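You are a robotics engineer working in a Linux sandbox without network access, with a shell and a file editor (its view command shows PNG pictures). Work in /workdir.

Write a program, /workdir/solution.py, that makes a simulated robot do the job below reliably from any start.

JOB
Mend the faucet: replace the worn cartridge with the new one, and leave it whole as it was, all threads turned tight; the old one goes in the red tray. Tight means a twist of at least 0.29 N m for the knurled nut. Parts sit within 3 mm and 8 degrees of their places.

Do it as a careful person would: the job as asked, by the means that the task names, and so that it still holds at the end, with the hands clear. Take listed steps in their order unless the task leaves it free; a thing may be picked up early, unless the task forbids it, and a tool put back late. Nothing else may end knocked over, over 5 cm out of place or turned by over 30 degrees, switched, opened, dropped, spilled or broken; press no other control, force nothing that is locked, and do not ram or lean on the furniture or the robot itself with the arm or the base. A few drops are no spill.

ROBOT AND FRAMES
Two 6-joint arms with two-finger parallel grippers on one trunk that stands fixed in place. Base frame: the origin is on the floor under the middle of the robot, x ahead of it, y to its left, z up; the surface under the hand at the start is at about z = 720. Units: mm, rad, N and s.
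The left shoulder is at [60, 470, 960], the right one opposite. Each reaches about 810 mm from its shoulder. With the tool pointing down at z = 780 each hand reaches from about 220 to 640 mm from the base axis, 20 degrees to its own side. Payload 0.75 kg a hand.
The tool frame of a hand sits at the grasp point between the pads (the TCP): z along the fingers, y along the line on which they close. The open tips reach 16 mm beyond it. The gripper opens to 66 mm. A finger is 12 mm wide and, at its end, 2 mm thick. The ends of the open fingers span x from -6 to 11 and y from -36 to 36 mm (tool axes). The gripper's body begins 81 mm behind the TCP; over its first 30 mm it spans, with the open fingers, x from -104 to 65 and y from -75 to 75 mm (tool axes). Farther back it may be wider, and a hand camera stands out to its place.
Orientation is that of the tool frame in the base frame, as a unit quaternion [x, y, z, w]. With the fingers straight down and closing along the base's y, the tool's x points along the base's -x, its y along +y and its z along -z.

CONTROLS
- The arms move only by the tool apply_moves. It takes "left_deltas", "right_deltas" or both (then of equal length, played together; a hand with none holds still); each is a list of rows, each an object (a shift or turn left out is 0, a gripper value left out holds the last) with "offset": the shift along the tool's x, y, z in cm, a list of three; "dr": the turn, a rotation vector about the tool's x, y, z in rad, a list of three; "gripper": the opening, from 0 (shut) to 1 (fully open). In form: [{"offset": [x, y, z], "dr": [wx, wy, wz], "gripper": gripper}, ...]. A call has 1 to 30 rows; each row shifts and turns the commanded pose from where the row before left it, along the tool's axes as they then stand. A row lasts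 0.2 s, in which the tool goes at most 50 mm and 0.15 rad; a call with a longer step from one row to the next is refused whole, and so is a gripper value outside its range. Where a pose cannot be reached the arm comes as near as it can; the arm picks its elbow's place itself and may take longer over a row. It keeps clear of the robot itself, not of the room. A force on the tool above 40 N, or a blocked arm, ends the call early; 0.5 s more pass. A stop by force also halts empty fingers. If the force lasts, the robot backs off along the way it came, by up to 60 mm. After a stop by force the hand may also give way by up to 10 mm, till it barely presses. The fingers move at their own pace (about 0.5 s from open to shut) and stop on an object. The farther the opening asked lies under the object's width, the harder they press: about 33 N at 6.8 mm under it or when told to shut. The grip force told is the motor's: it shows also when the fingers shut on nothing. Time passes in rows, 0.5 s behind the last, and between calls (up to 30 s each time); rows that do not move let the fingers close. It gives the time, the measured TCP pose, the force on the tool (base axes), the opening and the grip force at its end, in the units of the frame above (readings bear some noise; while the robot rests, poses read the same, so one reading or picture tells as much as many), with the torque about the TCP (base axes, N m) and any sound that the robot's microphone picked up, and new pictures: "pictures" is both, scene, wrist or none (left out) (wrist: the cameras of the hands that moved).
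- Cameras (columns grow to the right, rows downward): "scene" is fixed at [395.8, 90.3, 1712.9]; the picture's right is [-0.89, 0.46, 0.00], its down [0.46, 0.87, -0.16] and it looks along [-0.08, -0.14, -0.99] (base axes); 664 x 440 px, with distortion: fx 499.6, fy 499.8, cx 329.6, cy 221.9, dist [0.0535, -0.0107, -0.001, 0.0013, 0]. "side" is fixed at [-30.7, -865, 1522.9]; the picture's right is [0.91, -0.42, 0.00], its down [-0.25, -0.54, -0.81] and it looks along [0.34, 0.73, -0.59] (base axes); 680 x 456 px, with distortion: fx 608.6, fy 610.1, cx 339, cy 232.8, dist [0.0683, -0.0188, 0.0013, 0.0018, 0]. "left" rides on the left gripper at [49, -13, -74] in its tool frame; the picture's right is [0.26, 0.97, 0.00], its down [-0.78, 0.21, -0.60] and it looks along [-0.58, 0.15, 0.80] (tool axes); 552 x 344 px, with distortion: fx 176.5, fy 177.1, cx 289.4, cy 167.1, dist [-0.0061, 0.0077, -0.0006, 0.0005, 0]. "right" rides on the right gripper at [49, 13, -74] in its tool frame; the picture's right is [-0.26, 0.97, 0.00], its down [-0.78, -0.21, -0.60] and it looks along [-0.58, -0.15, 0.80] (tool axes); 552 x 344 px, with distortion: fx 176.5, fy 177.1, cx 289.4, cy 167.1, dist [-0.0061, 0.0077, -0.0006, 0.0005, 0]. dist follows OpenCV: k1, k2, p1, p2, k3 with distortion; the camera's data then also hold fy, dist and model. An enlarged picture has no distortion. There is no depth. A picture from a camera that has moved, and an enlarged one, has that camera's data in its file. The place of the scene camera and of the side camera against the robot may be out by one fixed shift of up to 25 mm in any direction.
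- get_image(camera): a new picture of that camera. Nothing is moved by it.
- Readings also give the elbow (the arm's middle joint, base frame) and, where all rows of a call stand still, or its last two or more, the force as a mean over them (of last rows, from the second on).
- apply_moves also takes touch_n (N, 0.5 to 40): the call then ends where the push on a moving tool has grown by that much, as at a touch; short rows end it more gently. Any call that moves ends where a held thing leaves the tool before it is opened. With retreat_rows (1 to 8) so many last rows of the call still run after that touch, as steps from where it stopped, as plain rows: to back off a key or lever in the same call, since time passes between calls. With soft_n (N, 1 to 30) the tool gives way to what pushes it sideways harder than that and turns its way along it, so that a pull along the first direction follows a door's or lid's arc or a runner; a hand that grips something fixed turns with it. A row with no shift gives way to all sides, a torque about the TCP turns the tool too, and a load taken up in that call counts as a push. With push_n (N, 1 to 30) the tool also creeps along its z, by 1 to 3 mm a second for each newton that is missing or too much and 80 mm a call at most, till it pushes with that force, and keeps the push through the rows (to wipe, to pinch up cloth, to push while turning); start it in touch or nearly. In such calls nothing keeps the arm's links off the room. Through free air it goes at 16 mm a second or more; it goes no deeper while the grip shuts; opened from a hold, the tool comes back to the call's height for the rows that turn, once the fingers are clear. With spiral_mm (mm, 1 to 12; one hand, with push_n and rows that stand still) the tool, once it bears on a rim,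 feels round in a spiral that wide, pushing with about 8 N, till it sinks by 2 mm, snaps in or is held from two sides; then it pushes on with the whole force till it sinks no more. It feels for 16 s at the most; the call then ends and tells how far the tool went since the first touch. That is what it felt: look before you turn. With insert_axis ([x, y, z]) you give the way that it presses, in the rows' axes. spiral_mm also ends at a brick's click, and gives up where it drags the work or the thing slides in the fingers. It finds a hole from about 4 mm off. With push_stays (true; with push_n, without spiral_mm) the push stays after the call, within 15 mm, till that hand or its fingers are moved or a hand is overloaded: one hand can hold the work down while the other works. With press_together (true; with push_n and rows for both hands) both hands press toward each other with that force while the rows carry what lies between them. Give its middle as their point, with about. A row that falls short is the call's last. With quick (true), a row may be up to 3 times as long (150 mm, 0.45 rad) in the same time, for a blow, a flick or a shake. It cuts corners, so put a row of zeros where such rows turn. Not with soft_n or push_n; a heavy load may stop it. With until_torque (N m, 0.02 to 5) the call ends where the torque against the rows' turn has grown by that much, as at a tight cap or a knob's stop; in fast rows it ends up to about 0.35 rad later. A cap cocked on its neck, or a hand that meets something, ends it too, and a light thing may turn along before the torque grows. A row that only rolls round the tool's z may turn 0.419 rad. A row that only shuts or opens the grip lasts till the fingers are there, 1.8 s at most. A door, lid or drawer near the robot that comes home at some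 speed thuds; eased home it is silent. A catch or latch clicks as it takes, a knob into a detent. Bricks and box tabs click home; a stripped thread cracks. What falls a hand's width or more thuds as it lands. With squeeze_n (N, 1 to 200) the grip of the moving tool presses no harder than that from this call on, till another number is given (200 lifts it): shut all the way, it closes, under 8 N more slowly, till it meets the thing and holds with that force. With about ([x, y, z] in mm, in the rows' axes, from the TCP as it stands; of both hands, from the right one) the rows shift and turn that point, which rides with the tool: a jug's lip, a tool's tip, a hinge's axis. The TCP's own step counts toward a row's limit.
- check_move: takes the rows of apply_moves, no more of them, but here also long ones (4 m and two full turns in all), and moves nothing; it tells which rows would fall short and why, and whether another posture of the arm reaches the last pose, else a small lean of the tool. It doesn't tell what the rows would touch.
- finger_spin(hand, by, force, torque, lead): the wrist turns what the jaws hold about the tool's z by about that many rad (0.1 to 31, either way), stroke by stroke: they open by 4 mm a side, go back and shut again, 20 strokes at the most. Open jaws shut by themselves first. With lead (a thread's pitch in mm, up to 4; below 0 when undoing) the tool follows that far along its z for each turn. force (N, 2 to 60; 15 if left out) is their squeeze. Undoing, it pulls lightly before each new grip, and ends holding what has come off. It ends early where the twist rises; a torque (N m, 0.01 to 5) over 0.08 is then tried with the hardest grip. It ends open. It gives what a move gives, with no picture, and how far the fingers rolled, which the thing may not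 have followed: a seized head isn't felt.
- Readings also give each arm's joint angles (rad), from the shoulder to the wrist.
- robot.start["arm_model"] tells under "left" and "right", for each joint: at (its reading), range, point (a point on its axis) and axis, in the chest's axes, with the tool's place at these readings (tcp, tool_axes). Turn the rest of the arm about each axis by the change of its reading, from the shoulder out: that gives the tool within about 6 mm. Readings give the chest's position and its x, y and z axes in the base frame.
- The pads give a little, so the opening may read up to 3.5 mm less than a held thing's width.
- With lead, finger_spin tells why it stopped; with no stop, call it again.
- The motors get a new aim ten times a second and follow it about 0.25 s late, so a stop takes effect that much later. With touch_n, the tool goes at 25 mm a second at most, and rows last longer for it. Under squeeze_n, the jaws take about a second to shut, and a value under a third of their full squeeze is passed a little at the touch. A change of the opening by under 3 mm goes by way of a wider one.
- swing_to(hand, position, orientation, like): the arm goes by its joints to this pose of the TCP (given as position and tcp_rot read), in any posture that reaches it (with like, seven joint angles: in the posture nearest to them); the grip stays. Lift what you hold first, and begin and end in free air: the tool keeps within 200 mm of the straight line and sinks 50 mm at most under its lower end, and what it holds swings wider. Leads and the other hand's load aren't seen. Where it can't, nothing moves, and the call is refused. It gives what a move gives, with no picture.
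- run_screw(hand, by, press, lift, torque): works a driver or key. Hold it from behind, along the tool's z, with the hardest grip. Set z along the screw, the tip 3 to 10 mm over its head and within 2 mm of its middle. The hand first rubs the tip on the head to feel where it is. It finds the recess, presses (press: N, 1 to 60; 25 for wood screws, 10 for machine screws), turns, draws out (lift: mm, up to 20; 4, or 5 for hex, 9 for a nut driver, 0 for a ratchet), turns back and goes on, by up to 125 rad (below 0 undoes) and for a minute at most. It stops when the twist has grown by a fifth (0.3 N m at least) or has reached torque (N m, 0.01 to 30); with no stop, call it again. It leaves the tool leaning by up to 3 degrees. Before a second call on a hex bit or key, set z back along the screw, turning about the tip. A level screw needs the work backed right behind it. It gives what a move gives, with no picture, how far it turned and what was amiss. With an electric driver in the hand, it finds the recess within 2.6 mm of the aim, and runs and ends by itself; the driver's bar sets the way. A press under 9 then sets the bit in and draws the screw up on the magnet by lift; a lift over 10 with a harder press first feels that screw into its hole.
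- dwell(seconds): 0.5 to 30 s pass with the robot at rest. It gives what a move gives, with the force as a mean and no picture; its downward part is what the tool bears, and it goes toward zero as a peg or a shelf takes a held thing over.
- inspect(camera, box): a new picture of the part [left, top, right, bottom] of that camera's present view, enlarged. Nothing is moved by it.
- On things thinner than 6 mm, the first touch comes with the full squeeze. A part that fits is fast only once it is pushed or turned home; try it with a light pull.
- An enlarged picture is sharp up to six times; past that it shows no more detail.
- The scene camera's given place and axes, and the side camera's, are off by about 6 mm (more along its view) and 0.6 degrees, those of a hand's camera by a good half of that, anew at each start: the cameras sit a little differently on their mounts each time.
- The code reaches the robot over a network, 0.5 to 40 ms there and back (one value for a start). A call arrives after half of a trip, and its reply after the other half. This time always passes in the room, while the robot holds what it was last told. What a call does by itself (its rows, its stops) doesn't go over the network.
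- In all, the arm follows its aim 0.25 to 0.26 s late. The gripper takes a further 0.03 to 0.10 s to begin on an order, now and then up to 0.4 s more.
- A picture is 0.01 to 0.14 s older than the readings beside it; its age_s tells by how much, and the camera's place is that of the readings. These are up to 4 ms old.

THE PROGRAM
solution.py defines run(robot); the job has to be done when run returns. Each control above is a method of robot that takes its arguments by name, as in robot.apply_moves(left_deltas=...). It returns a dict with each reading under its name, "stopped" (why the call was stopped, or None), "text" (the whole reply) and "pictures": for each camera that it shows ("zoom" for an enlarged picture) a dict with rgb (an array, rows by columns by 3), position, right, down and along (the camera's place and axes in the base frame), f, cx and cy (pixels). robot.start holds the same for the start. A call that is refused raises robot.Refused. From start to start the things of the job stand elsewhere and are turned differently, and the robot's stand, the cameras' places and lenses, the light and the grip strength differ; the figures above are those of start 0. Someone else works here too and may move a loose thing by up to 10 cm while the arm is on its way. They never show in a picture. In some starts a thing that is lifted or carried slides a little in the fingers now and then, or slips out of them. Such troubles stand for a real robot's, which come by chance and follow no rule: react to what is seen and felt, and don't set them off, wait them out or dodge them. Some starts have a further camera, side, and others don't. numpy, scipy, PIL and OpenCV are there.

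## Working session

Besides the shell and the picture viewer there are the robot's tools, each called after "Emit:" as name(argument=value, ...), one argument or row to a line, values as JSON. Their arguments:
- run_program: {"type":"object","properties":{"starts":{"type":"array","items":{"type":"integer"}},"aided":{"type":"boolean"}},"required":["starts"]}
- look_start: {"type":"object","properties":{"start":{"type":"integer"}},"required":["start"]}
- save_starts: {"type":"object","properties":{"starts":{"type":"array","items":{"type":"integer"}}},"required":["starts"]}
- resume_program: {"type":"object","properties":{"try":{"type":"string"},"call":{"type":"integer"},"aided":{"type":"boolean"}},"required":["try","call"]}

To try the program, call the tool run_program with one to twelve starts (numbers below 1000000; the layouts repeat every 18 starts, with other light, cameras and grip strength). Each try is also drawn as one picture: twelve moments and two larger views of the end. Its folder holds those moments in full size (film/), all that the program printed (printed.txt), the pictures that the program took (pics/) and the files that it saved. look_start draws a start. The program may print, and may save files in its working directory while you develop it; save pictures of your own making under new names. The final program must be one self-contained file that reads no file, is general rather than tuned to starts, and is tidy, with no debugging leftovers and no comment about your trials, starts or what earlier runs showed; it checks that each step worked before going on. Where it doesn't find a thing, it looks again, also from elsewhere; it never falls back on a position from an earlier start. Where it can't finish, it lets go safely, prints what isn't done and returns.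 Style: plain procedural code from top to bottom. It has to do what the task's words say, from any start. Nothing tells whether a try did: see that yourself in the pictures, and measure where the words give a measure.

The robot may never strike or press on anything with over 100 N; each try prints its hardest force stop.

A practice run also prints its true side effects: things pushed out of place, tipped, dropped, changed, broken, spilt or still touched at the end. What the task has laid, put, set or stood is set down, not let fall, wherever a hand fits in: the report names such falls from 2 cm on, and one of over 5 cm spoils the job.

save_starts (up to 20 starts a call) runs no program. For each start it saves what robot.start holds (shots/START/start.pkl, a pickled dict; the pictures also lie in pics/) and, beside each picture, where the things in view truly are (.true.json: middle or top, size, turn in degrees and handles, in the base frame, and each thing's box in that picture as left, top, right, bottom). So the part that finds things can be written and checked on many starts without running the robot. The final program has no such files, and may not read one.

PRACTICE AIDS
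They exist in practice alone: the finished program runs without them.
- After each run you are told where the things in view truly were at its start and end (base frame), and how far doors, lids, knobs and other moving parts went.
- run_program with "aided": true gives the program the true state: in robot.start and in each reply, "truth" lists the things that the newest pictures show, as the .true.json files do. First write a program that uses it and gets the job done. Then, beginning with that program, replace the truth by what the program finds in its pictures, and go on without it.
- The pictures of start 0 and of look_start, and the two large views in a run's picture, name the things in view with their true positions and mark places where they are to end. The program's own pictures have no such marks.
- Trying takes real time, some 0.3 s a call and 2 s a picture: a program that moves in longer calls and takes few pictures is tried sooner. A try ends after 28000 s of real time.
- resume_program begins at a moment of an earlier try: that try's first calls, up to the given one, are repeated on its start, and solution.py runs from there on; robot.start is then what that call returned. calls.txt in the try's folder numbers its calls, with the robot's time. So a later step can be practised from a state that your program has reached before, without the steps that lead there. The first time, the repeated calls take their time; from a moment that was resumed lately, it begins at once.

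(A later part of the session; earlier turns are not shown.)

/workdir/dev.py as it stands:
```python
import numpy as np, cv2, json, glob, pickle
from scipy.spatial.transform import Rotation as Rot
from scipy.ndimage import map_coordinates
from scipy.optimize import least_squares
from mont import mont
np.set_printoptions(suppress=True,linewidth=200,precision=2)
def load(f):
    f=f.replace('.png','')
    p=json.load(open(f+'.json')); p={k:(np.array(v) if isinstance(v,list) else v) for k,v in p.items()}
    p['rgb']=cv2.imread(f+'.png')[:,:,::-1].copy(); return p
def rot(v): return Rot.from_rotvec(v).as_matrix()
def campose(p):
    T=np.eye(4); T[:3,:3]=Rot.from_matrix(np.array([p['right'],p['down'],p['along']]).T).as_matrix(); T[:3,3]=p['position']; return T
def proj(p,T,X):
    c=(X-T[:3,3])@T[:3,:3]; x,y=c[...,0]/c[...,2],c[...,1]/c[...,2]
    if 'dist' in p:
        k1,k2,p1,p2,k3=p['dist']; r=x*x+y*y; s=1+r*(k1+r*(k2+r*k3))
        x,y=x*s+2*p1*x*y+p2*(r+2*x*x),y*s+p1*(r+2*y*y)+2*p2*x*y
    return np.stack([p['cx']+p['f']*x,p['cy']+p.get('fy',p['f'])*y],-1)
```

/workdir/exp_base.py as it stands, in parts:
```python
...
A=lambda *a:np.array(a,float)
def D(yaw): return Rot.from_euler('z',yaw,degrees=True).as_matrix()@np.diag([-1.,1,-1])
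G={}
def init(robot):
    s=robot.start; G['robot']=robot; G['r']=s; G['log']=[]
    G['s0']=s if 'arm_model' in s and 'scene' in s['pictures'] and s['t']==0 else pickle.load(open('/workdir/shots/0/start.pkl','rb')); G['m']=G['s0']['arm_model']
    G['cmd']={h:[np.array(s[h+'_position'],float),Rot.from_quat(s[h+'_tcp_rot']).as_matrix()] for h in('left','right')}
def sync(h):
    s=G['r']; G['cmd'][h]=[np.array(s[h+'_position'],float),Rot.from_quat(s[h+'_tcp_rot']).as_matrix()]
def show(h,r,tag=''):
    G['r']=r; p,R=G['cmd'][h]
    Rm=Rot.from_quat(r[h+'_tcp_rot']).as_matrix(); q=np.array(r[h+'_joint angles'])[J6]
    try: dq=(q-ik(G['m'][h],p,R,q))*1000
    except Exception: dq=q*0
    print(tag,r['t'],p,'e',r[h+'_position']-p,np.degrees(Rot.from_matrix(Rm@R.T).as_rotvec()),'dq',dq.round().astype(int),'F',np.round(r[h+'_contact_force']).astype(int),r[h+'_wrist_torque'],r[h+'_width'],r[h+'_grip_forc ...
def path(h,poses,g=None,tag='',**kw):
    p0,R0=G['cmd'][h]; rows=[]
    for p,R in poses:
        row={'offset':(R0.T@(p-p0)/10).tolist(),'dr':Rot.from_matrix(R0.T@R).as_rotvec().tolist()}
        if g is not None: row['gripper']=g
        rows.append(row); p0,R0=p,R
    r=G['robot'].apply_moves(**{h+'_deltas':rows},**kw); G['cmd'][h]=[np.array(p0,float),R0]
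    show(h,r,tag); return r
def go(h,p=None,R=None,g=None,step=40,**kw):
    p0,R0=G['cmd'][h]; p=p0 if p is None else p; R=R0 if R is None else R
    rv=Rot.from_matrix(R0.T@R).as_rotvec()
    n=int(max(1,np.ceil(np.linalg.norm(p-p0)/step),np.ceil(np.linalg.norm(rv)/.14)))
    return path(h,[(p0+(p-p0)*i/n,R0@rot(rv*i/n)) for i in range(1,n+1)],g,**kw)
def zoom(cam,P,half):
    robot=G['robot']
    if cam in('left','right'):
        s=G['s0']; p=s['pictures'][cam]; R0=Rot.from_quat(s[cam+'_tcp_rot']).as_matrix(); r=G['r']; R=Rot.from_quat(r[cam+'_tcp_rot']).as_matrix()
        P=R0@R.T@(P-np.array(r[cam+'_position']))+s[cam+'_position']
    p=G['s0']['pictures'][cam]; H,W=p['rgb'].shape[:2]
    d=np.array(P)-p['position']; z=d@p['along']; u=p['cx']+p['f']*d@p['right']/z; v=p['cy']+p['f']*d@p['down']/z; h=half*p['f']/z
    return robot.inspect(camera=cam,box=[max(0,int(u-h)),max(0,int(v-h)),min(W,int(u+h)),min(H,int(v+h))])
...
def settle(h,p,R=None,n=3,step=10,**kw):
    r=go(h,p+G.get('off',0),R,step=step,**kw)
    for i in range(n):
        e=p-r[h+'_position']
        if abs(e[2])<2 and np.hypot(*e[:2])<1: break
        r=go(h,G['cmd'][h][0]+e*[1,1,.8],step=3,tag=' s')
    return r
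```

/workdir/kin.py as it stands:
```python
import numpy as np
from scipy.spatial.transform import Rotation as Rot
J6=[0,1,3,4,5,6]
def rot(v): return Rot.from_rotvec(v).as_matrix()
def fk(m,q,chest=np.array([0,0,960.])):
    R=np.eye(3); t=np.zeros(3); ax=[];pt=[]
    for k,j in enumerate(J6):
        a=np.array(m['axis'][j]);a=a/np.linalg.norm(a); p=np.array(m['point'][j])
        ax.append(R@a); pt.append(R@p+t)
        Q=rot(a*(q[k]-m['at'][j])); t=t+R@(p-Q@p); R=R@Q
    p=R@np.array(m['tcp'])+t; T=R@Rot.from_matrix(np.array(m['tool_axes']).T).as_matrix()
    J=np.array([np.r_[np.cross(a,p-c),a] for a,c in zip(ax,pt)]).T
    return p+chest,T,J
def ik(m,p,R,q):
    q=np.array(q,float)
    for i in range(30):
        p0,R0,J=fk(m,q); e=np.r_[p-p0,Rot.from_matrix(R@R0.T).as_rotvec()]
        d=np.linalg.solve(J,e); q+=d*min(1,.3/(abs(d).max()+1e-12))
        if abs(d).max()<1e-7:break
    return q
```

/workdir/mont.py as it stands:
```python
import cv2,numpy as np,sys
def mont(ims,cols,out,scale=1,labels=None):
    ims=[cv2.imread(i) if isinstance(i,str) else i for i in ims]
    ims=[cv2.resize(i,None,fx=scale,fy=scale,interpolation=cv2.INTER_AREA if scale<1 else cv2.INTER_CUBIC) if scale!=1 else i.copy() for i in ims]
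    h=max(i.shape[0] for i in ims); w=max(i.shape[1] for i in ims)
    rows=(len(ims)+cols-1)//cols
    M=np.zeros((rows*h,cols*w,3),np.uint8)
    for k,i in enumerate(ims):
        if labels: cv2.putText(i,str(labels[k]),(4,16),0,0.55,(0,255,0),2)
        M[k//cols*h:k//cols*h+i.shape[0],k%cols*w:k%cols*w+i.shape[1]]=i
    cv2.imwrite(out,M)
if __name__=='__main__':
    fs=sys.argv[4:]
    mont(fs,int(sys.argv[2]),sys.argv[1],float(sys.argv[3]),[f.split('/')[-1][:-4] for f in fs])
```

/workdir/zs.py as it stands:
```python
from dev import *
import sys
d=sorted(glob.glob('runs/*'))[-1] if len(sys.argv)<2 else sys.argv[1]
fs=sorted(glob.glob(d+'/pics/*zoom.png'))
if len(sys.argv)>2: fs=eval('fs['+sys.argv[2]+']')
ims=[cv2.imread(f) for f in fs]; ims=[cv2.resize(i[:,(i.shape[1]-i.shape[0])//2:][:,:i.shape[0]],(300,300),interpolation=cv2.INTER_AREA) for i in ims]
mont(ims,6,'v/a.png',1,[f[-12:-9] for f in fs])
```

View /workdir/v/a.png

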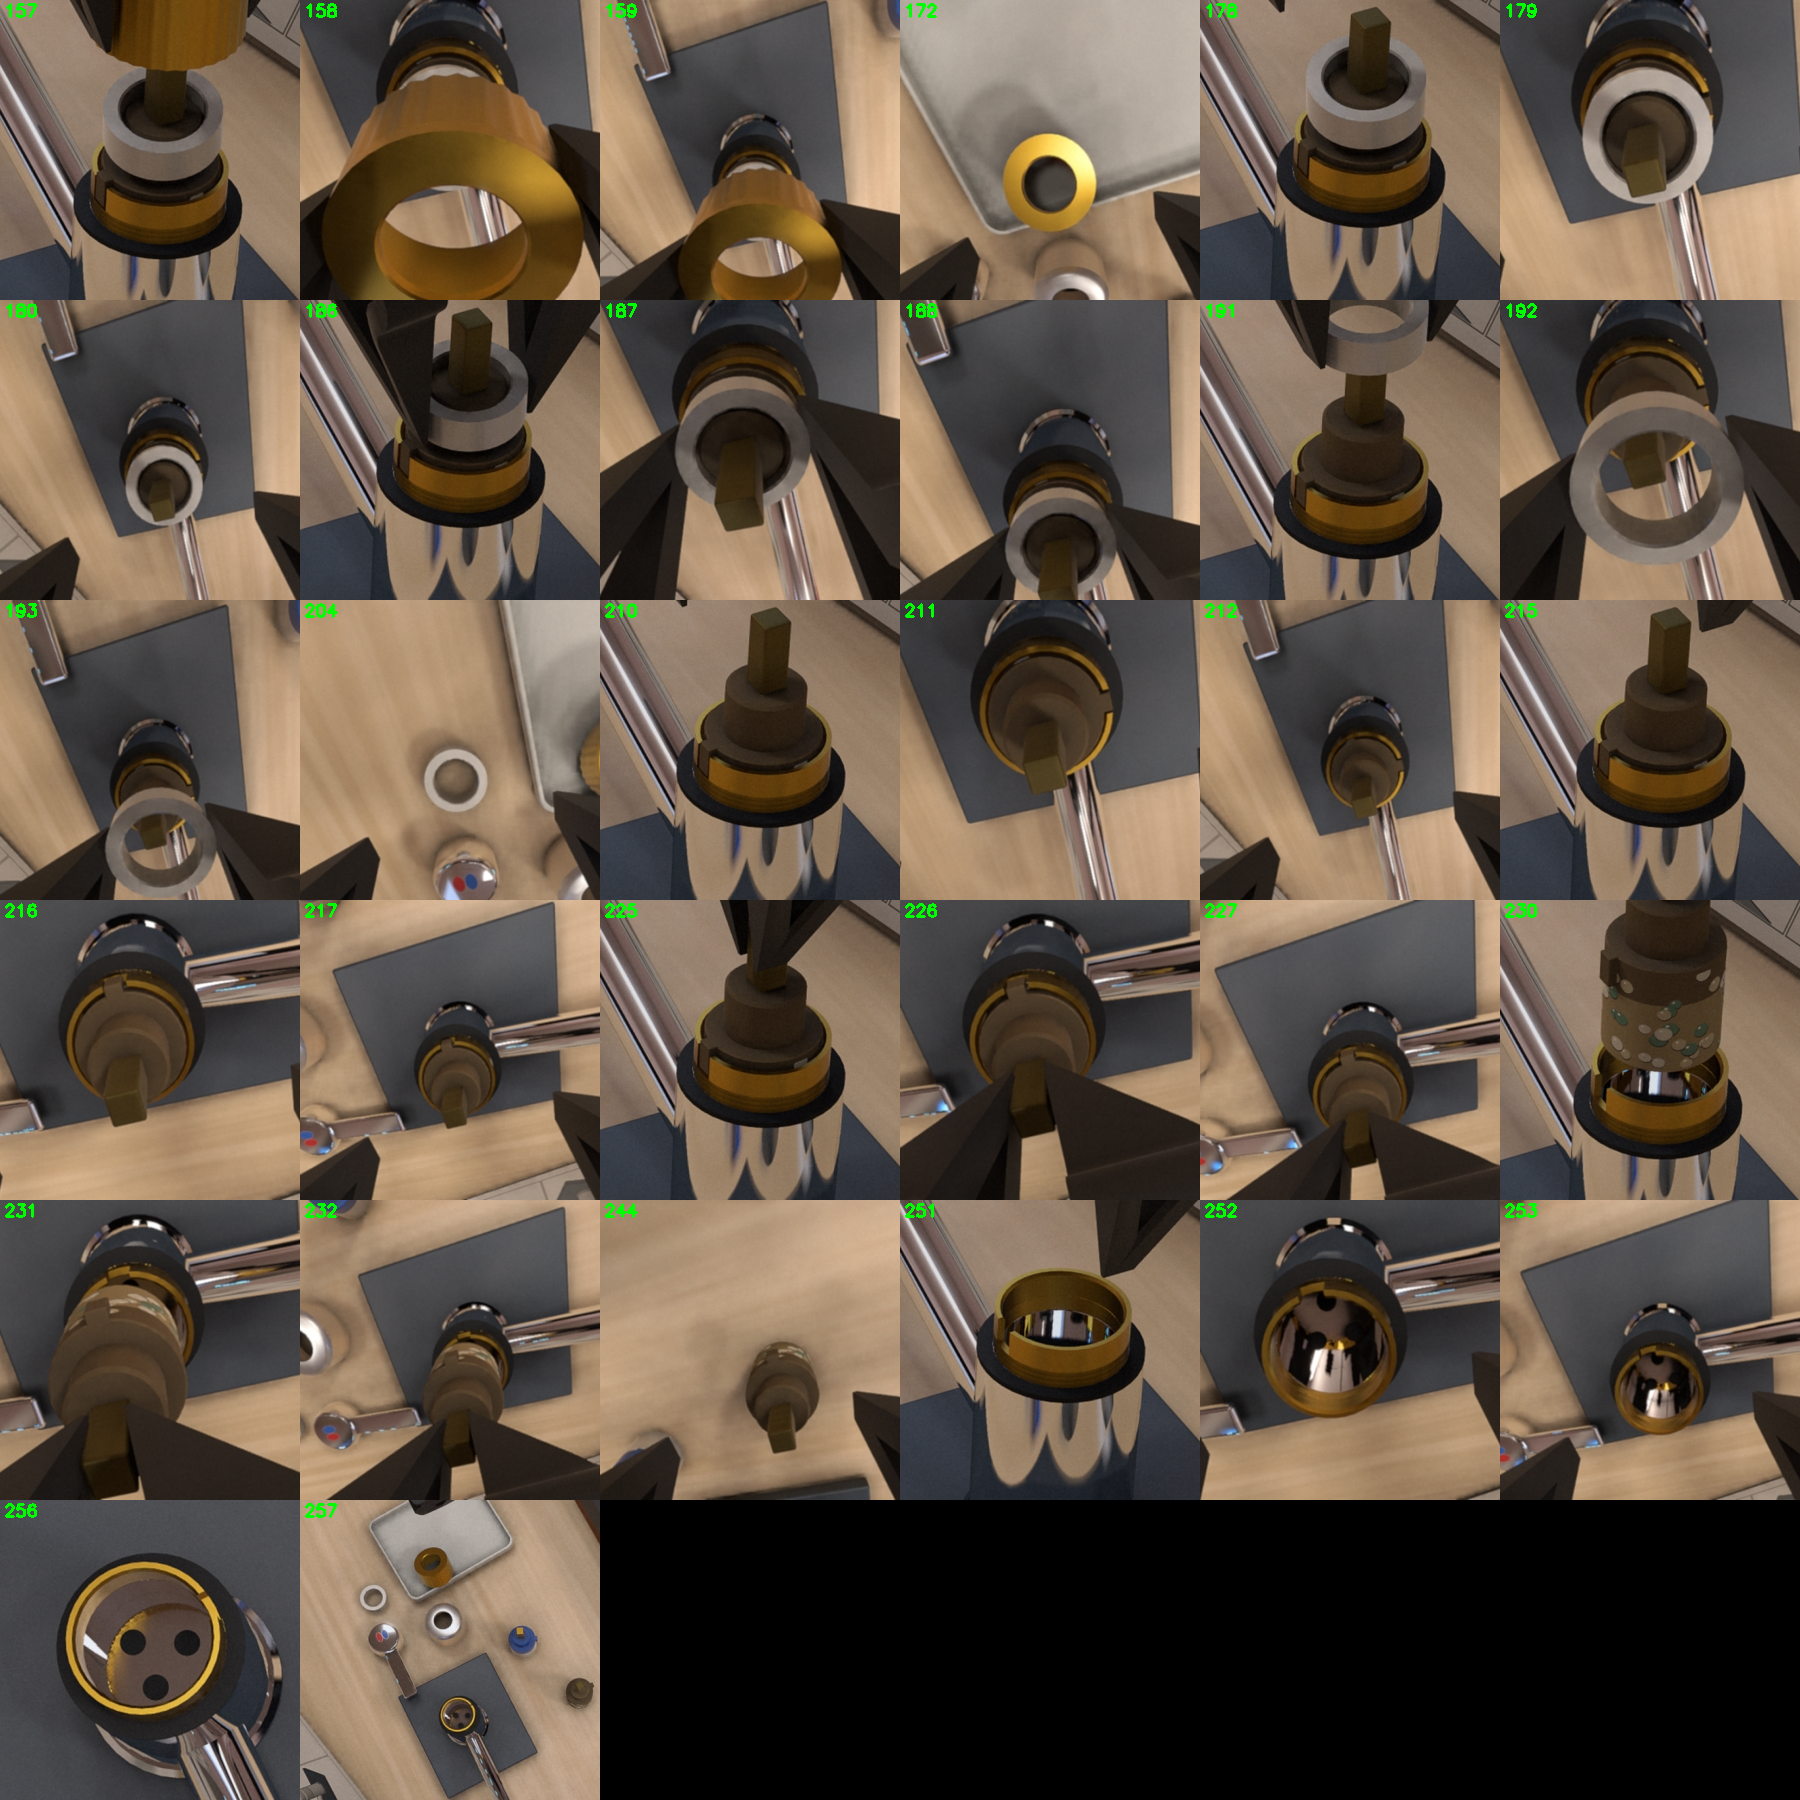

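```bash
cd /workdir
tail -1 runs/009_start0/calls.txt; cat >> exp_base.py <<'E'
Z=A(0,0,1)
def tr(name,cam='side'):
    for t in G['robot'].get_image(camera=cam)['truth']:
        if t['name']==name: print('   T',t['name'],t['centre'],t['yaw'],t['tilt'],t['foot_top_z']); return t
E
cat kin.py exp_base.py > solution.py; cat >> solution.py <<'E'
def run(robot):
    robot.start.update(robot.dwell(seconds=.5))
    init(robot); h='right'
    Q=rot(np.radians([1.6,-1.,-3.3])).T
    G['cmd'][h]=[A(350,-300,1000),Q@D(0)]
    go(h,A(330,-152,860),Q@D(-25)); zoom('right',A(328,-149,760),50)
    settle(h,A(331,-152,787)); zoom('right',A(328,-149,760),50); go(h,g=0); tr('new cartridge')
    go(h,A(331,-152,930),step=15); settle(h,A(447,-90,900)); t=tr('new cartridge')
    off=np.array(G['r'][h+'_position'])-t['centre']
    settle(h,A(442.7,-88,866)+off); tr('new cartridge'); zoom('side',A(445,-86,830),45); zoom('right',A(445,-86,830),45)
    for i in range(6):
        go(h,G['cmd'][h][0]-Z*10,step=2); tr('new cartridge')
    zoom('side',A(445,-86,830),45); zoom('right',A(445,-86,830),45)
E
```

```text
224 202.7 s inspect
```

Emit:
resume_program(
  try="009_start0",
  call=224,
  aided=true,
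)

```text
start 0: the program ran to its end; ended at 230 s after 34 calls; force stops 0; side effects: mx cartridge is still touched; picture: runs/010_start0/film.png
truly, at the start (base frame, mm): new cartridge middle [328.0, -149.0, 758.0], turned -115.0 degrees; faucet handle middle [445.0, -52.0, 862.0], turned -90.0 degrees; dome cover middle [445.0, -86.0, 826.0], turned -90.0 degrees; scrap top [351.0, 254.0, 724.0], turned -74.0 degrees; white tray middle [371.0, -336.0, 728.0], turned -87.0 degrees; spare faucet middle [445.0, -30.0, 770.0], turned -90.0 degrees; red tray middle [351.0, 254.0, 728.0], turned -74.0 degrees; faucet leaflet middle [693.0, -21.0, 853.0], turned -79.0 degrees
truly, at the end (base frame, mm): new cartridge middle [443.0, -86.0, 832.0], turned -115.0 degrees; pressure ring middle [477.0, -301.0, 726.0], turned -88.0 degrees; faucet handle middle [489.0, -206.0, 737.0], turned -91.0 degrees; knurled nut middle [387.0, -295.0, 744.0], turned 90.0 degrees; dome cover middle [408.0, -220.0, 739.0], turned -90.0 degrees; worn cartridge middle [295.0, -54.0, 758.0], turned -90.0 degrees; scrap top [351.0, 254.0, 724.0], turned -74.0 degrees; spare faucet middle [445.0, -32.0, 770.0], turned -91.0 degrees; faucet leaflet middle [693.0, -21.0, 853.0], turned -79.0 degrees; white tray middle [357.0, -337.0, 728.0], turned -87.0 degrees; red tray middle [351.0, 254.0, 728.0], turned -74.0 degrees; side rail middle [440.0, 561.0, 742.0], turned 0.0 degrees; side rail middle [440.0, 615.0, 742.0], turned 0.0 degrees; post cap middle [305.0, 682.0, 737.0], turned -90.0 degrees; post cap middle [353.0, 682.0, 737.0], turned -90.0 degrees
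.29, -0.05] 65.7 0.0  
 210.6 [ 328.1 -157.4  780. ] e [2.9 5.6 7.8] [ 0.3 -0.9 -0.1] dq [  8 -10 -15 -12  10  18] F [2 4 6] [0.08, 0.0, -0.03] 8.0 33.5  
   T new cartridge [329.0, -147.0, 758.0] -115.0 0 [720.0, 796.0]
 213.3 [ 331. -152.  930.] e [ -1.6  -2.4 -15.7] [-2.   0.8 -0.2] dq [  5  32   8 -12  -4  13] F [ -1  -2 -10] [0.18, -0.28, 0.01] 8.0 33.0  
 216.6 [447. -90. 900.] e [-3.   1.1  3.6] [-0.5 -0.3 -0.1] dq [ 8 -7  0 -9  9 11] F [-20 -19  -4] [0.17, -0.27, -0.02] 8.0 33.1  
 s 217.7 [450.  -91.1 897.1] e [-3.   0.2  1.8] [-0.6 -0.1 -0.1] dq [ 8 -3 -1 -9 12 11] F [-20 -19  -3] [-0.19, 0.17, -0.06] 8.0 32.9  
   T new cartridge [445.0, -88.0, 870.0] -115.0 1 [831.0, 908.0]
 218.4 [444.7 -90.9 894.9] e [ 1.4 -0.3 -2. ] [-0.6 -0.1 -0.1] dq [  1  12 -13  -9  10   2] F [12 10  4] [-0.26, 0.19, 0.04] 8.0 33.1  
 s 219.1 [443.3 -90.6 896.5] e [ 0.2 -0.2 -5.7] [-0.9  0.2 -0.1] dq [  2  17 -12  -8   8   6] F [14 14  3] [-0.25, 0.18, 0.05] 8.0 33.0  
 s 220.0 [444.5 -90.7 899.8] e [ -1.2  -0.1 -10.4] [-1.   0.1  0. ] dq [ 3 15  7 -8 -9  8] F [ 2  3 -3] [0.19, -0.28, -0.03] 8.0 33.1  
 s 220.9 [445.9 -90.8 904.2] e [ -3.5  -1.1 -13.2] [-1.2  0.5 -0.1] dq [  5  13  21  -8 -11  10] F [-10 -10  -7] [0.18, -0.29, -0.02] 8.0 33.0  
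   T new cartridge [440.0, -89.0, 862.0] -115.0 2 [823.0, 900.0]
 222.5 [445.9 -90.8 894.2] e [-1.1  0.3 -2.9] [-0.6 -0.1 -0.1] dq [ 4  7 -2 -8  3  7] F [0 2 0] [-0.3, 0.2, -0.01] 8.0 33.2  
   T new cartridge [443.0, -88.0, 862.0] -115.0 1 [824.0, 900.0]
 224.0 [445.9 -90.8 884.2] e [0.2 1.6 2.6] [-0.2 -0.6 -0.1] dq [ 4  0 -8 -8  3  7] F [9 9 8] [-0.34, 0.21, -0.04] 8.0 32.7  
   T new cartridge [444.0, -86.0, 858.0] -115.0 0 [820.0, 896.0]
 225.6 [445.9 -90.8 874.2] e [ 0.3  2.  12.1] [ 0.1 -0.8 -0.1] dq [  4 -13 -18  -8  20   7] F [10 10 18] [-0.56, 0.46, 0.01] 8.0 32.6  
   T new cartridge [444.0, -86.0, 857.0] -115.0 1 [819.0, 895.0]
 227.1 [445.9 -90.8 864.2] e [ 0.5  2.  21.9] [ 0.6 -1.  -0.1] dq [  4 -29 -20  -6  29   7] F [ 4  6 26] [-0.78, 0.69, -0.07] 8.0 33.8  
   T new cartridge [444.0, -86.0, 857.0] -115.0 1 [818.0, 895.0]
 228.7 [445.9 -90.8 854.2] e [ 0.1  2.8 24. ] [ 0.7 -1.1  0. ] dq [  5 -34 -20  -4  32   7] F [3 3 8] [-0.61, 0.66, -0.03] 8.4 33.5  
   T new cartridge [444.0, -86.0, 844.0] -115.0 3 [805.0, 883.0]
 230.2 [445.9 -90.8 844.2] e [ 0.   1.6 16.7] [-0.  -0.5 -0.1] dq [  4 -19 -22  -6  35   6] F [ 2  1 20] [-0.61, 0.91, -0.03] 8.0 33.1  
   T new cartridge [443.0, -86.0, 832.0] -115.0 2 [793.0, 870.0]
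```

```bash
cd /workdir; python3 zs.py
```

```text
(no output)
```

View /workdir/v/a.png

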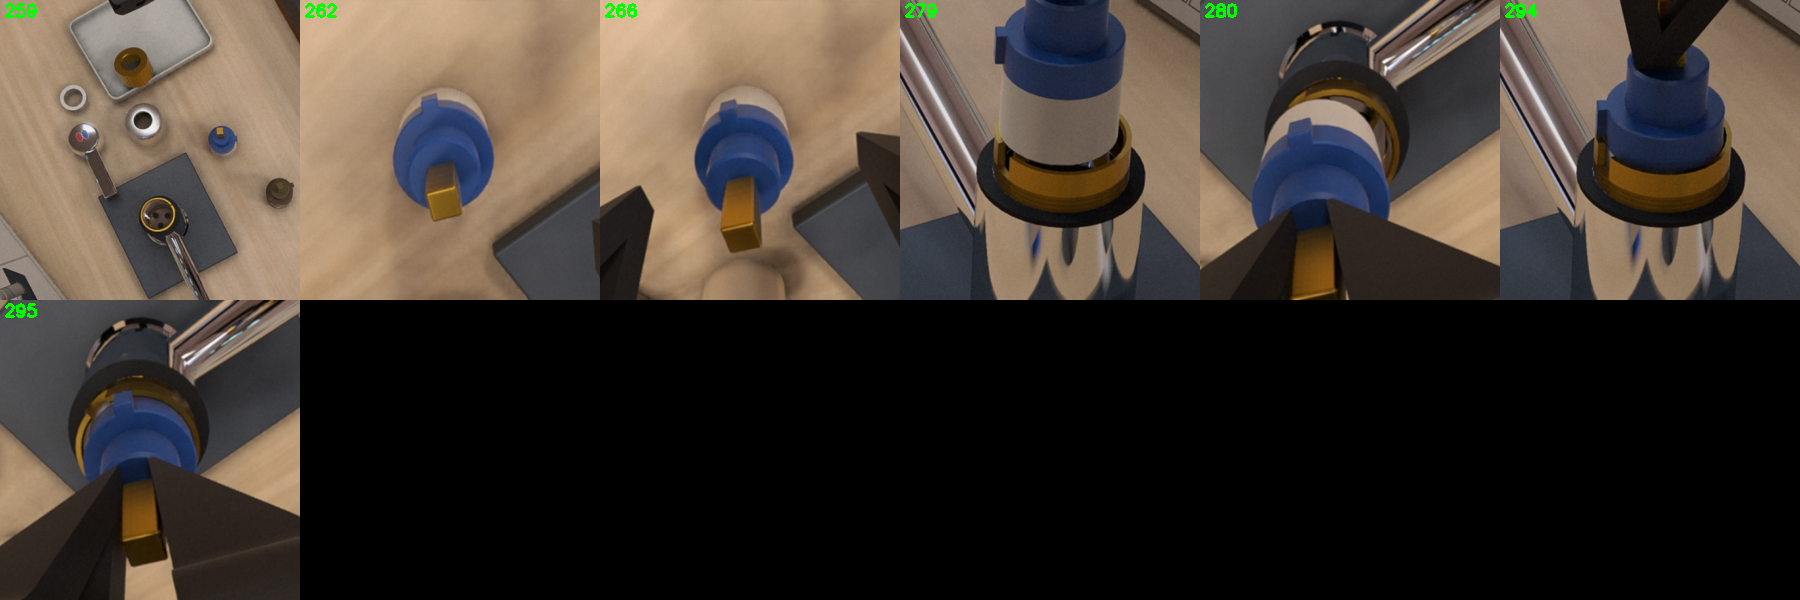

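```bash
cd /workdir; tail -1 runs/010_start0/calls.txt; cat >> exp_base.py <<'E'
LP=A(-3,-7,-16,-7,-4,-3)/1e3; LM=A(5,32,10,2,9,7)/1e3
def qm(h):
    r=G['r']; return np.array(r[h+'_joint angles'])[J6]
def ff(h,p,R,step=30,g=None,tag='ff',**kw):
    m=G['m'][h]; q=qm(h); p0,R0,_=fk(m,q); rv=Rot.from_matrix(R0.T@R).as_rotvec(); L=np.linalg.norm(p-p0)
    n=int(max(2,np.ceil(L/step*1.5),np.ceil(np.linalg.norm(rv)/.07)));poses=[]
    for i in range(1,n+1):
        s=np.sin(i/n*np.pi/2); qn=ik(m,p0+(p-p0)*s,R0@rot(rv*s),q)
        if i==1: lag=np.where(qn>q,LP,LM)
        lag=np.where(abs(qn-q)<2e-4,lag,np.where(qn>q,LP,LM)); 
        if i==1: poses.append(fk(m,q-lag)[:2])
        q=qn; poses.append(fk(m,q-lag)[:2])
    for k in range(0,len(poses),30): r=path(h,poses[k:k+30],g,tag='   .',**kw)
    Rm=Rot.from_quat(r[h+'_tcp_rot']).as_matrix()
    print(tag,p,'E',r[h+'_position']-p,np.degrees(Rot.from_matrix(Rm@R.T).as_rotvec()),((qm(h)-q)*1e3).round(),'F',np.round(r[h+'_contact_force']),r.get('heard',''),r['stopped'] or '')
    return r
E
cat kin.py exp_base.py > solution.py; cat >> solution.py <<'E'
def run(robot):
    robot.start.update(robot.dwell(seconds=.5))
    init(robot); h='right'
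    Q=rot(np.radians([1.6,-1.,-3.3])).T; R=Q@D(90)
    G['cmd'][h]=[A(445.9,-90.8,844.2),Q@D(-25)]
    for a in range(-19,3,3): go(h,None,Q@D(a)); tr('new cartridge')
    go(h,G['cmd'][h][0]-Z*10,step=2); tr('new cartridge')
    go(h,G['cmd'][h][0]+Z*18,step=4);go(h,g=1); go(h,A(447,-90,930),step=10); tr('new cartridge')
    G['cmd'][h]=[A(447,-90,930),R]; show(h,robot.swing_to(hand=h,position=[447,-90,930],orientation=Rot.from_matrix(R).as_quat().tolist()),'swing')
    def mount(name,p,dy,zc,zend):
        ff(h,A(p[0],p[1],900),R); ff(h,p+Z*30,R); ff(h,p,R,step=5); go(h,g=0); tr(name)
        ff(h,A(p[0],p[1],905),R); ff(h,A(447,-90,905),R); t=tr(name)
        off=np.array(G['r'][h+'_position'])-t['centre']
        ff(h,A(444,-88+dy,zc)+off,R,step=4); t=tr(name); off=np.array(G['r'][h+'_position'])-t['centre']
        for z in np.arange(zc-10,zend,-10): ff(h,A(444,-88+dy,z)+off,R,step=3); tr(name)
        zoom('side',A(445,-86,840),45)
    mount('pressure ring',A(479.5,-301,741),0,850,815)
    ff(h,np.array(G['r'][h+'_position']),R); go(h,g=1); ff(h,A(447,-90,900),R,step=10); tr('pressure ring')
    mount('knurled nut',A(389,-295,754),0,850,815)
E
```

```text
258 230.2 s inspect
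```

Emit:
resume_program(
  try="010_start0",
  call=258,
  aided=true,
)

```text
start 0: the program ran to its end; ended at 296 s after 62 calls; force stops 0; side effects: mx nut is still touched; picture: runs/011_start0/film.png
truly, at the start (base frame, mm): new cartridge middle [328.0, -149.0, 758.0], turned -115.0 degrees; faucet handle middle [445.0, -52.0, 862.0], turned -90.0 degrees; dome cover middle [445.0, -86.0, 826.0], turned -90.0 degrees; scrap top [351.0, 254.0, 724.0], turned -74.0 degrees; white tray middle [371.0, -336.0, 728.0], turned -87.0 degrees; spare faucet middle [445.0, -30.0, 770.0], turned -90.0 degrees; red tray middle [351.0, 254.0, 728.0], turned -74.0 degrees; faucet leaflet middle [693.0, -21.0, 853.0], turned -79.0 degrees
truly, at the end (base frame, mm): new cartridge middle [443.0, -87.0, 824.0], turned -89.0 degrees; pressure ring middle [444.0, -87.0, 828.0], turned -90.0 degrees; faucet handle middle [489.0, -206.0, 737.0], turned -91.0 degrees; knurled nut middle [444.0, -83.0, 831.0], turned 90.0 degrees; dome cover middle [408.0, -220.0, 739.0], turned -90.0 degrees; worn cartridge middle [295.0, -54.0, 758.0], turned -90.0 degrees; scrap top [351.0, 254.0, 724.0], turned -74.0 degrees; spare faucet middle [445.0, -32.0, 770.0], turned -91.0 degrees; faucet leaflet middle [693.0, -21.0, 853.0], turned -79.0 degrees; white tray middle [357.0, -337.0, 728.0], turned -87.0 degrees; red tray middle [351.0, 254.0, 728.0], turned -74.0 degrees; side rail middle [440.0, 561.0, 742.0], turned 0.0 degrees; side rail middle [440.0, 615.0, 742.0], turned 0.0 degrees; post cap middle [305.0, 682.0, 737.0], turned -90.0 degrees; post cap middle [353.0, 682.0, 737.0], turned -90.0 degrees
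-2. 10.  9. -3. -4. -4.] F [15. 10. -2.]  
   . 278.4 [ 383.1 -297.2  778.3] e [-0.1  0.7 -0.7] [-0.   0.2  0.1] dq [ 2  4 -4  2  3 -1] F [4 2 5] [-0.21, 0.26, 0.04] 66.1 0.1  
ff [ 389. -295.  784.] E [-6.  -1.5 -6.4] [-0.4  0.9  0.2] [ 5. 11. 12. -0. -6.  2.] F [4. 2. 5.]  
   . 280.7 [ 394.2 -294.6  753.1] e [-5.  -1.7 -2.8] [-0.5  0.7  0.1] dq [ 4  4  9 -5  3  5] F [-7 -5  6] [-0.12, 0.33, -0.05] 66.1 0.0  
ff [ 389. -295.  754.] E [ 0.2 -1.3 -3.7] [-0.3  0.  -0.2] [-1. 11. -1. -7. -6.  8.] F [-7. -5.  6.]  
 282.1 [ 394.2 -294.6  753.1] e [-4.2 -1.4 -2.8] [-0.5  0.6  0.1] dq [ 3  4  7 -5  2  5] F [-9 -5  5] [0.18, -0.2, -0.07] 44.1 32.9  
   T knurled nut [390.0, -295.0, 744.0] 90.0 18 [724.0, 765.0]
   . 284.5 [ 391.4 -291.   919.6] e [ -5.7  -3.8 -18.5] [-1.6  2.3 -0.2] dq [ 2 37 20 -6 -5  7] F [ -2   0 -11] [0.08, -0.33, 0.05] 44.1 32.7  
ff [ 389. -295.  905.] E [-3.3  0.2 -3.9] [-0.3  0.5  0.2] [ 5.  5. 10.  1. -1.  0.] F [ -2.  -0. -11.]  
   . 287.4 [445.7 -87.1 904.1] e [-1.  -4.3 -8.3] [-1.   1.   0.1] dq [-4 10 10 -1  4 -6] F [-21 -22  -4] [0.15, -0.32, 0.0] 44.1 33.3  
ff [447. -90. 905.] E [-2.3 -1.4 -9.2] [-0.8  1.3  0. ] [-1. 17. -0.  6.  8. -3.] F [-21. -22.  -4.]  
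   T knurled nut [442.0, -90.0, 890.0] 90.0 18 [870.0, 911.0]
   . 291.4 [443.5 -90.9 847.4] e [ 0.2 -0.9 -3.5] [-0.4  0.3  0.2] dq [-2  9 -5 -1  2 -2] F [14 14  8] [-0.45, 0.15, -0.01] 44.1 32.9  
ff [446.7 -89.4 855.8] E [ -3.   -2.4 -11.9] [-1.   0.8  0.2] [ 1. 16. 11. -3. -7.  1.] F [14. 14.  8.]  
   T knurled nut [441.0, -89.0, 839.0] 90.0 13 [820.0, 857.0]
   . 292.5 [448.3 -91.2 857.6] e [ -5.   -1.2 -13.9] [-1.6  1.1  0.2] dq [ 6 26  1 -5  9  5] F [ 2  5 -1] [-0.08, -0.07, 0.01] 44.1 33.1  
ff [446.7 -90.8 844.9] E [-3.4 -1.6 -1.2] [-0.3  0.4  0.2] [ 1. -6. 17.  2. -0. -2.] F [ 2.  5. -1.]  
   T knurled nut [441.0, -90.0, 839.0] 90.0 13 [820.0, 858.0]
   . 294.3 [451.6 -90.4 833.9] e [-5.7  1.2  4.8] [-0.3  0.5  0.2] dq [  8 -11   6   1  17   4] F [-19 -17  12] [-0.23, 0.22, -0.08] 44.1 33.1  
ff [446.7 -90.8 834.9] E [-0.8  1.6  3.8] [ 0.1 -0.1 -0.2] [ 3. -4. -4. -1.  8.  7.] F [-19. -17.  12.]  
   T knurled nut [444.0, -85.0, 834.0] 90.0 1 [820.0, 848.0]
   . 296.4 [444.9 -94.5 816.6] e [ 1.4  5.9 18.5] [ 1.  -1.1 -0.1] dq [  6 -24 -16   0  14  10] F [ 9 10 25] [-0.37, 0.32, -0.05] 44.1 33.0  
ff [446.7 -90.8 824.9] E [-0.4  2.2 10.2] [ 0.7 -0.3 -0.1] [  1. -17.  -0.   7.   5.   3.] F [ 9. 10. 25.]  
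   T knurled nut [444.0, -83.0, 831.0] 90.0 11 [813.0, 849.0]
```

```bash
cd /workdir; d=$(ls -d runs/* | tail -1); cat $d/printed.txt | tr -s ' ' | grep -v '^ \. ' | sed 's/dq.*F/F/' | awk '/^ T/{printf " |%s",$0;next}{printf "\n%s",$0}' | cut -c1-190 | head -32
```

```text
 232.0 [445.9 -90.8 844.2] e [ 0.4 1.1 16.5] [ 0.3 -0.4 -1.5] F [ 3 2 21] [-0.29, 0.98, -0.39] 8.0 32.8  | T new cartridge [444.0, -87.0, 831.0] -111.0 2 [792.0, 870.0]
 232.8 [445.9 -90.8 844.2] e [ 0.4 1.1 16.5] [ 0.2 -0.5 -1.4] F [ -7 -10 18] [-0.15, 0.78, -0.32] 8.0 33.0  | T new cartridge [444.0, -87.0, 831.0] -108.0 2 [792.0, 870.0]
 233.6 [445.9 -90.8 844.2] e [ 0.4 1.1 16.5] [ 0.3 -0.5 -1.4] F [ 3 3 21] [-0.45, 1.06, -0.29] 8.0 32.5  | T new cartridge [444.0, -87.0, 831.0] -105.0 2 [792.0, 870.0]
 234.3 [445.9 -90.8 844.2] e [ 0.5 1. 16.4] [ 0.1 -0.5 -1.4] F [-5 -4 19] [-0.42, 0.99, -0.27] 8.0 33.5  | T new cartridge [444.0, -87.0, 831.0] -102.0 3 [792.0, 870.0]
 235.1 [445.9 -90.8 844.2] e [ 0.5 0.9 16.4] [ 0.3 -0.6 -1.7] F [ 2 2 20] [-0.47, 0.9, -0.34] 8.0 33.2  | T new cartridge [444.0, -87.0, 831.0] -100.0 3 [792.0, 870.0]
 235.8 [445.9 -90.8 844.2] e [ 0.5 0.9 16.3] [ 0.2 -0.6 -2. ] F [-5 -6 19] [0.08, 0.51, -0.45] 8.0 32.8  | T new cartridge [444.0, -87.0, 831.0] -97.0 3 [792.0, 870.0]
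 236.6 [445.9 -90.8 844.2] e [ 0.5 0.7 16.4] [ 0.2 -0.6 -2.1] F [-18 -18 14] [0.05, 0.06, -0.42] 8.0 33.0  | T new cartridge [444.0, -87.0, 831.0] -94.0 3 [792.0, 870.0]
 237.5 [445.9 -90.8 844.2] e [-0.1 0.5 12.7] [-0.3 -0.5 -0.5] F [-14 -14 11] [-0.4, 0.31, -0.09] 8.0 33.1  | T new cartridge [443.0, -87.0, 827.0] -89.0 2 [788.0, 866.0]
 239.1 [445.9 -90.8 834.2] e [-0.1 0.3 19.5] [-0.1 -0.5 -0. ] F [ 2 3 24] [-0.73, 0.4, -0.02] 8.0 33.2  | T new cartridge [443.0, -87.0, 824.0] -89.0 2 [786.0, 863.0]
 240.6 [445.9 -90.8 852.2] e [-0.6 0. 1.8] [-0.2 -0.5 -0. ] F [-13 -14 0] [0.2, -0.43, 0.01] 8.0 32.9 
 241.7 [445.9 -90.8 852.2] e [-1.3 0.8 1.8] [-0.1 -0.3 -0. ] F [-16 -15 0] [0.16, -0.32, 0.01] 65.7 0.0 
 243.8 [447. -90. 930.] e [ -2.2 0.3 -22.4] [-1.9 1.5 -0.1] F [-3 -3 -8] [0.12, -0.3, -0.06] 65.7 0.1  | T new cartridge [443.0, -88.0, 824.0] -89.0 0 [786.0, 862.0]
swing 245.7 [447. -90. 930.] e [ -1.7 -1.1 -23.4] [-1.6 1.8 -0.1] F [15 16 0] [-0.11, -0.04, 0.0] 65.7 0.0 
ff [ 479.5 -301. 900. ] E [-4.8 -2.9 -7.9] [-0.4 0.9 0.3] [-1. 4. 22. -1. -9. -4.] F [20. 9. -1.] 
ff [ 479.5 -301. 771. ] E [-6.2 -0.9 -6.5] [-0.4 0.8 0.3] [ 2. 8. 16. 0. -6. -1.] F [4. 2. 5.] 
ff [ 479.5 -301. 741. ] E [-1.8 -1.9 -4.6] [-0.3 0.5 -0.2] [-3. 11. -1. -2. -0. 3.] F [-17. -5. 8.] 
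 254.5 [ 484.5 -301.7 739.9] e [-4.6 -0.9 -3.8] [-0.4 0.8 0.1] F [-14 -6 5] [0.14, -0.19, -0.05] 33.4 33.0  | T pressure ring [480.0, -301.0, 726.0] -89.0 0 [720.0, 732.0]
ff [ 479.5 -301. 905. ] E [-2.8 1.1 -6.5] [-0.1 1. 0.2] [ 2. 12. 4. 3. 4. 0.] F [ -2. -0. -10.] 
ff [447. -90. 905.] E [-1.7 -0.2 -8.2] [-0.6 1.2 0. ] [-1. 19. -7. 7. 8. -1.] F [-22. -21. -4.]  | T pressure ring [443.0, -87.0, 887.0] -88.0 2 [881.0, 894.0]
ff [446.3 -91.2 859.8] E [-1.9 -1.4 -6.4] [-0.8 0.7 0.2] [ 1. 12. 1. -1. 5. 1.] F [10. 10. 13.]  | T pressure ring [442.0, -89.0, 844.0] -88.0 1 [838.0, 850.0]
ff [446.4 -91.6 849.4] E [-0.5 -0.8 0.4] [0.4 0.2 0.2] [-3. -7. 11. 7. -6. -6.] F [12. 13. 3.]  | T pressure ring [444.0, -89.0, 841.0] -88.0 1 [834.0, 847.0]
ff [446.4 -91.6 839.4] E [-1.3 -0.6 -1.9] [ 0.1 -0. 0.3] [ -0. -5. 18. 2. -15. -4.] F [ 1. 1. 10.]  | T pressure ring [443.0, -89.0, 828.0] -88.0 1 [822.0, 835.0]
ff [446.4 -91.6 829.4] E [0.3 1. 7.6] [ 0.4 -0.3 0.3] [ -0. -14. -2. 3. 6. -5.] F [-18. -17. 15.]  | T pressure ring [444.0, -87.0, 828.0] -88.0 0 [822.0, 834.0]
ff [446.7 -90.6 837. ] E [0. 0.1 0.1] [ 0.1 -0.1 0.3] [ 1. -2. 3. -1. -3. -5.] F [-15. -17. 4.] 
 270.5 [446.7 -88.9 836. ] e [-0.5 -2.7 -3.5] [-0.2 0.3 -0.2] F [-5 -7 3] [0.11, -0.18, 0.04] 66.1 0.1 
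ff [447. -90. 900.] E [ -4.2 0.3 -10.4] [-0.9 1.3 0.3] [ 5. 19. 0. 4. 7. -3.] F [-2. -3. -9.]  | T pressure ring [444.0, -88.0, 828.0] -90.0 0 [822.0, 834.0]
ff [ 389. -295. 900.] E [-1.7 -2.4 -5.6] [-0.5 0.6 0.2] [-2. 10. 9. -3. -4. -4.] F [15. 10. -2.] 
ff [ 389. -295. 784.] E [-6. -1.5 -6.4] [-0.4 0.9 0.2] [ 5. 11. 12. -0. -6. 2.] F [4. 2. 5.] 
ff [ 389. -295. 754.] E [ 0.2 -1.3 -3.7] [-0.3 0. -0.2] [-1. 11. -1. -7. -6. 8.] F [-7. -5. 6.] 
 282.1 [ 394.2 -294.6 753.1] e [-4.2 -1.4 -2.8] [-0.5 0.6 0.1] F [-9 -5 5] [0.18, -0.2, -0.07] 44.1 32.9  | T knurled nut [390.0, -295.0, 744.0] 90.0 18 [724.0, 765.0]
ff [ 389. -295. 905.] E [-3.3 0.2 -3.9] [-0.3 0.5 0.2] [ 5. 5. 10. 1. -1. 0.] F [ -2. -0. -11.] 
```

```bash
cd /workdir; tail -1 runs/011_start0/calls.txt; cat > lg.sh <<'E'
d=${D:-$(ls -d runs/* | tail -1)}; cat $d/printed.txt | tr -s ' ' | grep -v '^ \. ' | sed 's/dq.*F/F/' | awk '/^ T/{printf " |%s",$0;next}{printf "\n%s",$0}' | cut -c1-230
E
cat kin.py exp_base.py > solution.py; cat >> solution.py <<'E'
def run(robot):
    robot.start.update(robot.dwell(seconds=.5))
    init(robot); h='right'
    Q=rot(np.radians([1.6,-1.,-3.3])).T; R=Q@D(90)
    G['cmd'][h]=[A(444.9,-94.5,816.6),R]
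    C=lambda:G['cmd'][h][0]
    def turn(a,b,step=15,**kw):
        n=int(np.ceil(abs(b-a)/step)); p=C()
        return path(h,[(p,Q@D(a+(b-a)*i/n)) for i in range(1,n+1)],tag='turn',**kw)
    go(h,C()+Z*15,step=4); go(h,g=1); tr('knurled nut'); zoom('side',A(445,-86,840),45)
    go(h,A(446.5,-89,838),step=4)
    for k in range(5):
        turn(90 if k==0 else -120,200,22); go(h,g=0); tr('knurled nut')
        if k==0: go(h,C()-Z*10,step=3); tr('knurled nut')
        r=turn(200,-120,12,until_torque=.3); tr('knurled nut')
        if r['stopped']: print(r['text']); break
        go(h,g=.9)
    sync(h)
    for k in range(6):
        r=robot.apply_moves(right_deltas=[{'dr':[0,0,.02]}]); show(h,r); tr('knurled nut'); tr('spare faucet')
    show(h,robot.dwell(seconds=10))
    print('\n'*300+' '*3000)
E
```

```text
320 296.4 s inspect
```

Emit:
resume_program(
  try="011_start0",
  call=320,
  aided=true,
)

```text
start 0: the program ran to its end; ended at 335 s after 38 calls; force stops 0; side effects: mx nut is still touched; picture: runs/012_start0/film.png
truly, at the start (base frame, mm): new cartridge middle [328.0, -149.0, 758.0], turned -115.0 degrees; faucet handle middle [445.0, -52.0, 862.0], turned -90.0 degrees; dome cover middle [445.0, -86.0, 826.0], turned -90.0 degrees; scrap top [351.0, 254.0, 724.0], turned -74.0 degrees; white tray middle [371.0, -336.0, 728.0], turned -87.0 degrees; spare faucet middle [445.0, -30.0, 770.0], turned -90.0 degrees; red tray middle [351.0, 254.0, 728.0], turned -74.0 degrees; faucet leaflet middle [693.0, -21.0, 853.0], turned -79.0 degrees
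truly, at the end (base frame, mm): new cartridge middle [436.0, -92.0, 824.0], turned -94.0 degrees; pressure ring middle [437.0, -92.0, 828.0], turned -95.0 degrees; faucet handle middle [489.0, -206.0, 737.0], turned -91.0 degrees; knurled nut middle [437.0, -92.0, 827.0], turned 169.0 degrees; dome cover middle [408.0, -220.0, 739.0], turned -90.0 degrees; worn cartridge middle [295.0, -54.0, 758.0], turned -90.0 degrees; scrap top [351.0, 254.0, 724.0], turned -74.0 degrees; spare faucet middle [442.0, -37.0, 770.0], turned -96.0 degrees; faucet leaflet middle [693.0, -21.0, 853.0], turned -79.0 degrees; white tray middle [357.0, -337.0, 728.0], turned -87.0 degrees; red tray middle [351.0, 254.0, 728.0], turned -74.0 degrees; side rail middle [440.0, 561.0, 742.0], turned 0.0 degrees; side rail middle [440.0, 615.0, 742.0], turned 0.0 degrees; post cap middle [305.0, 682.0, 737.0], turned -90.0 degrees; post cap middle [353.0, 682.0, 737.0], turned -90.0 degrees
```

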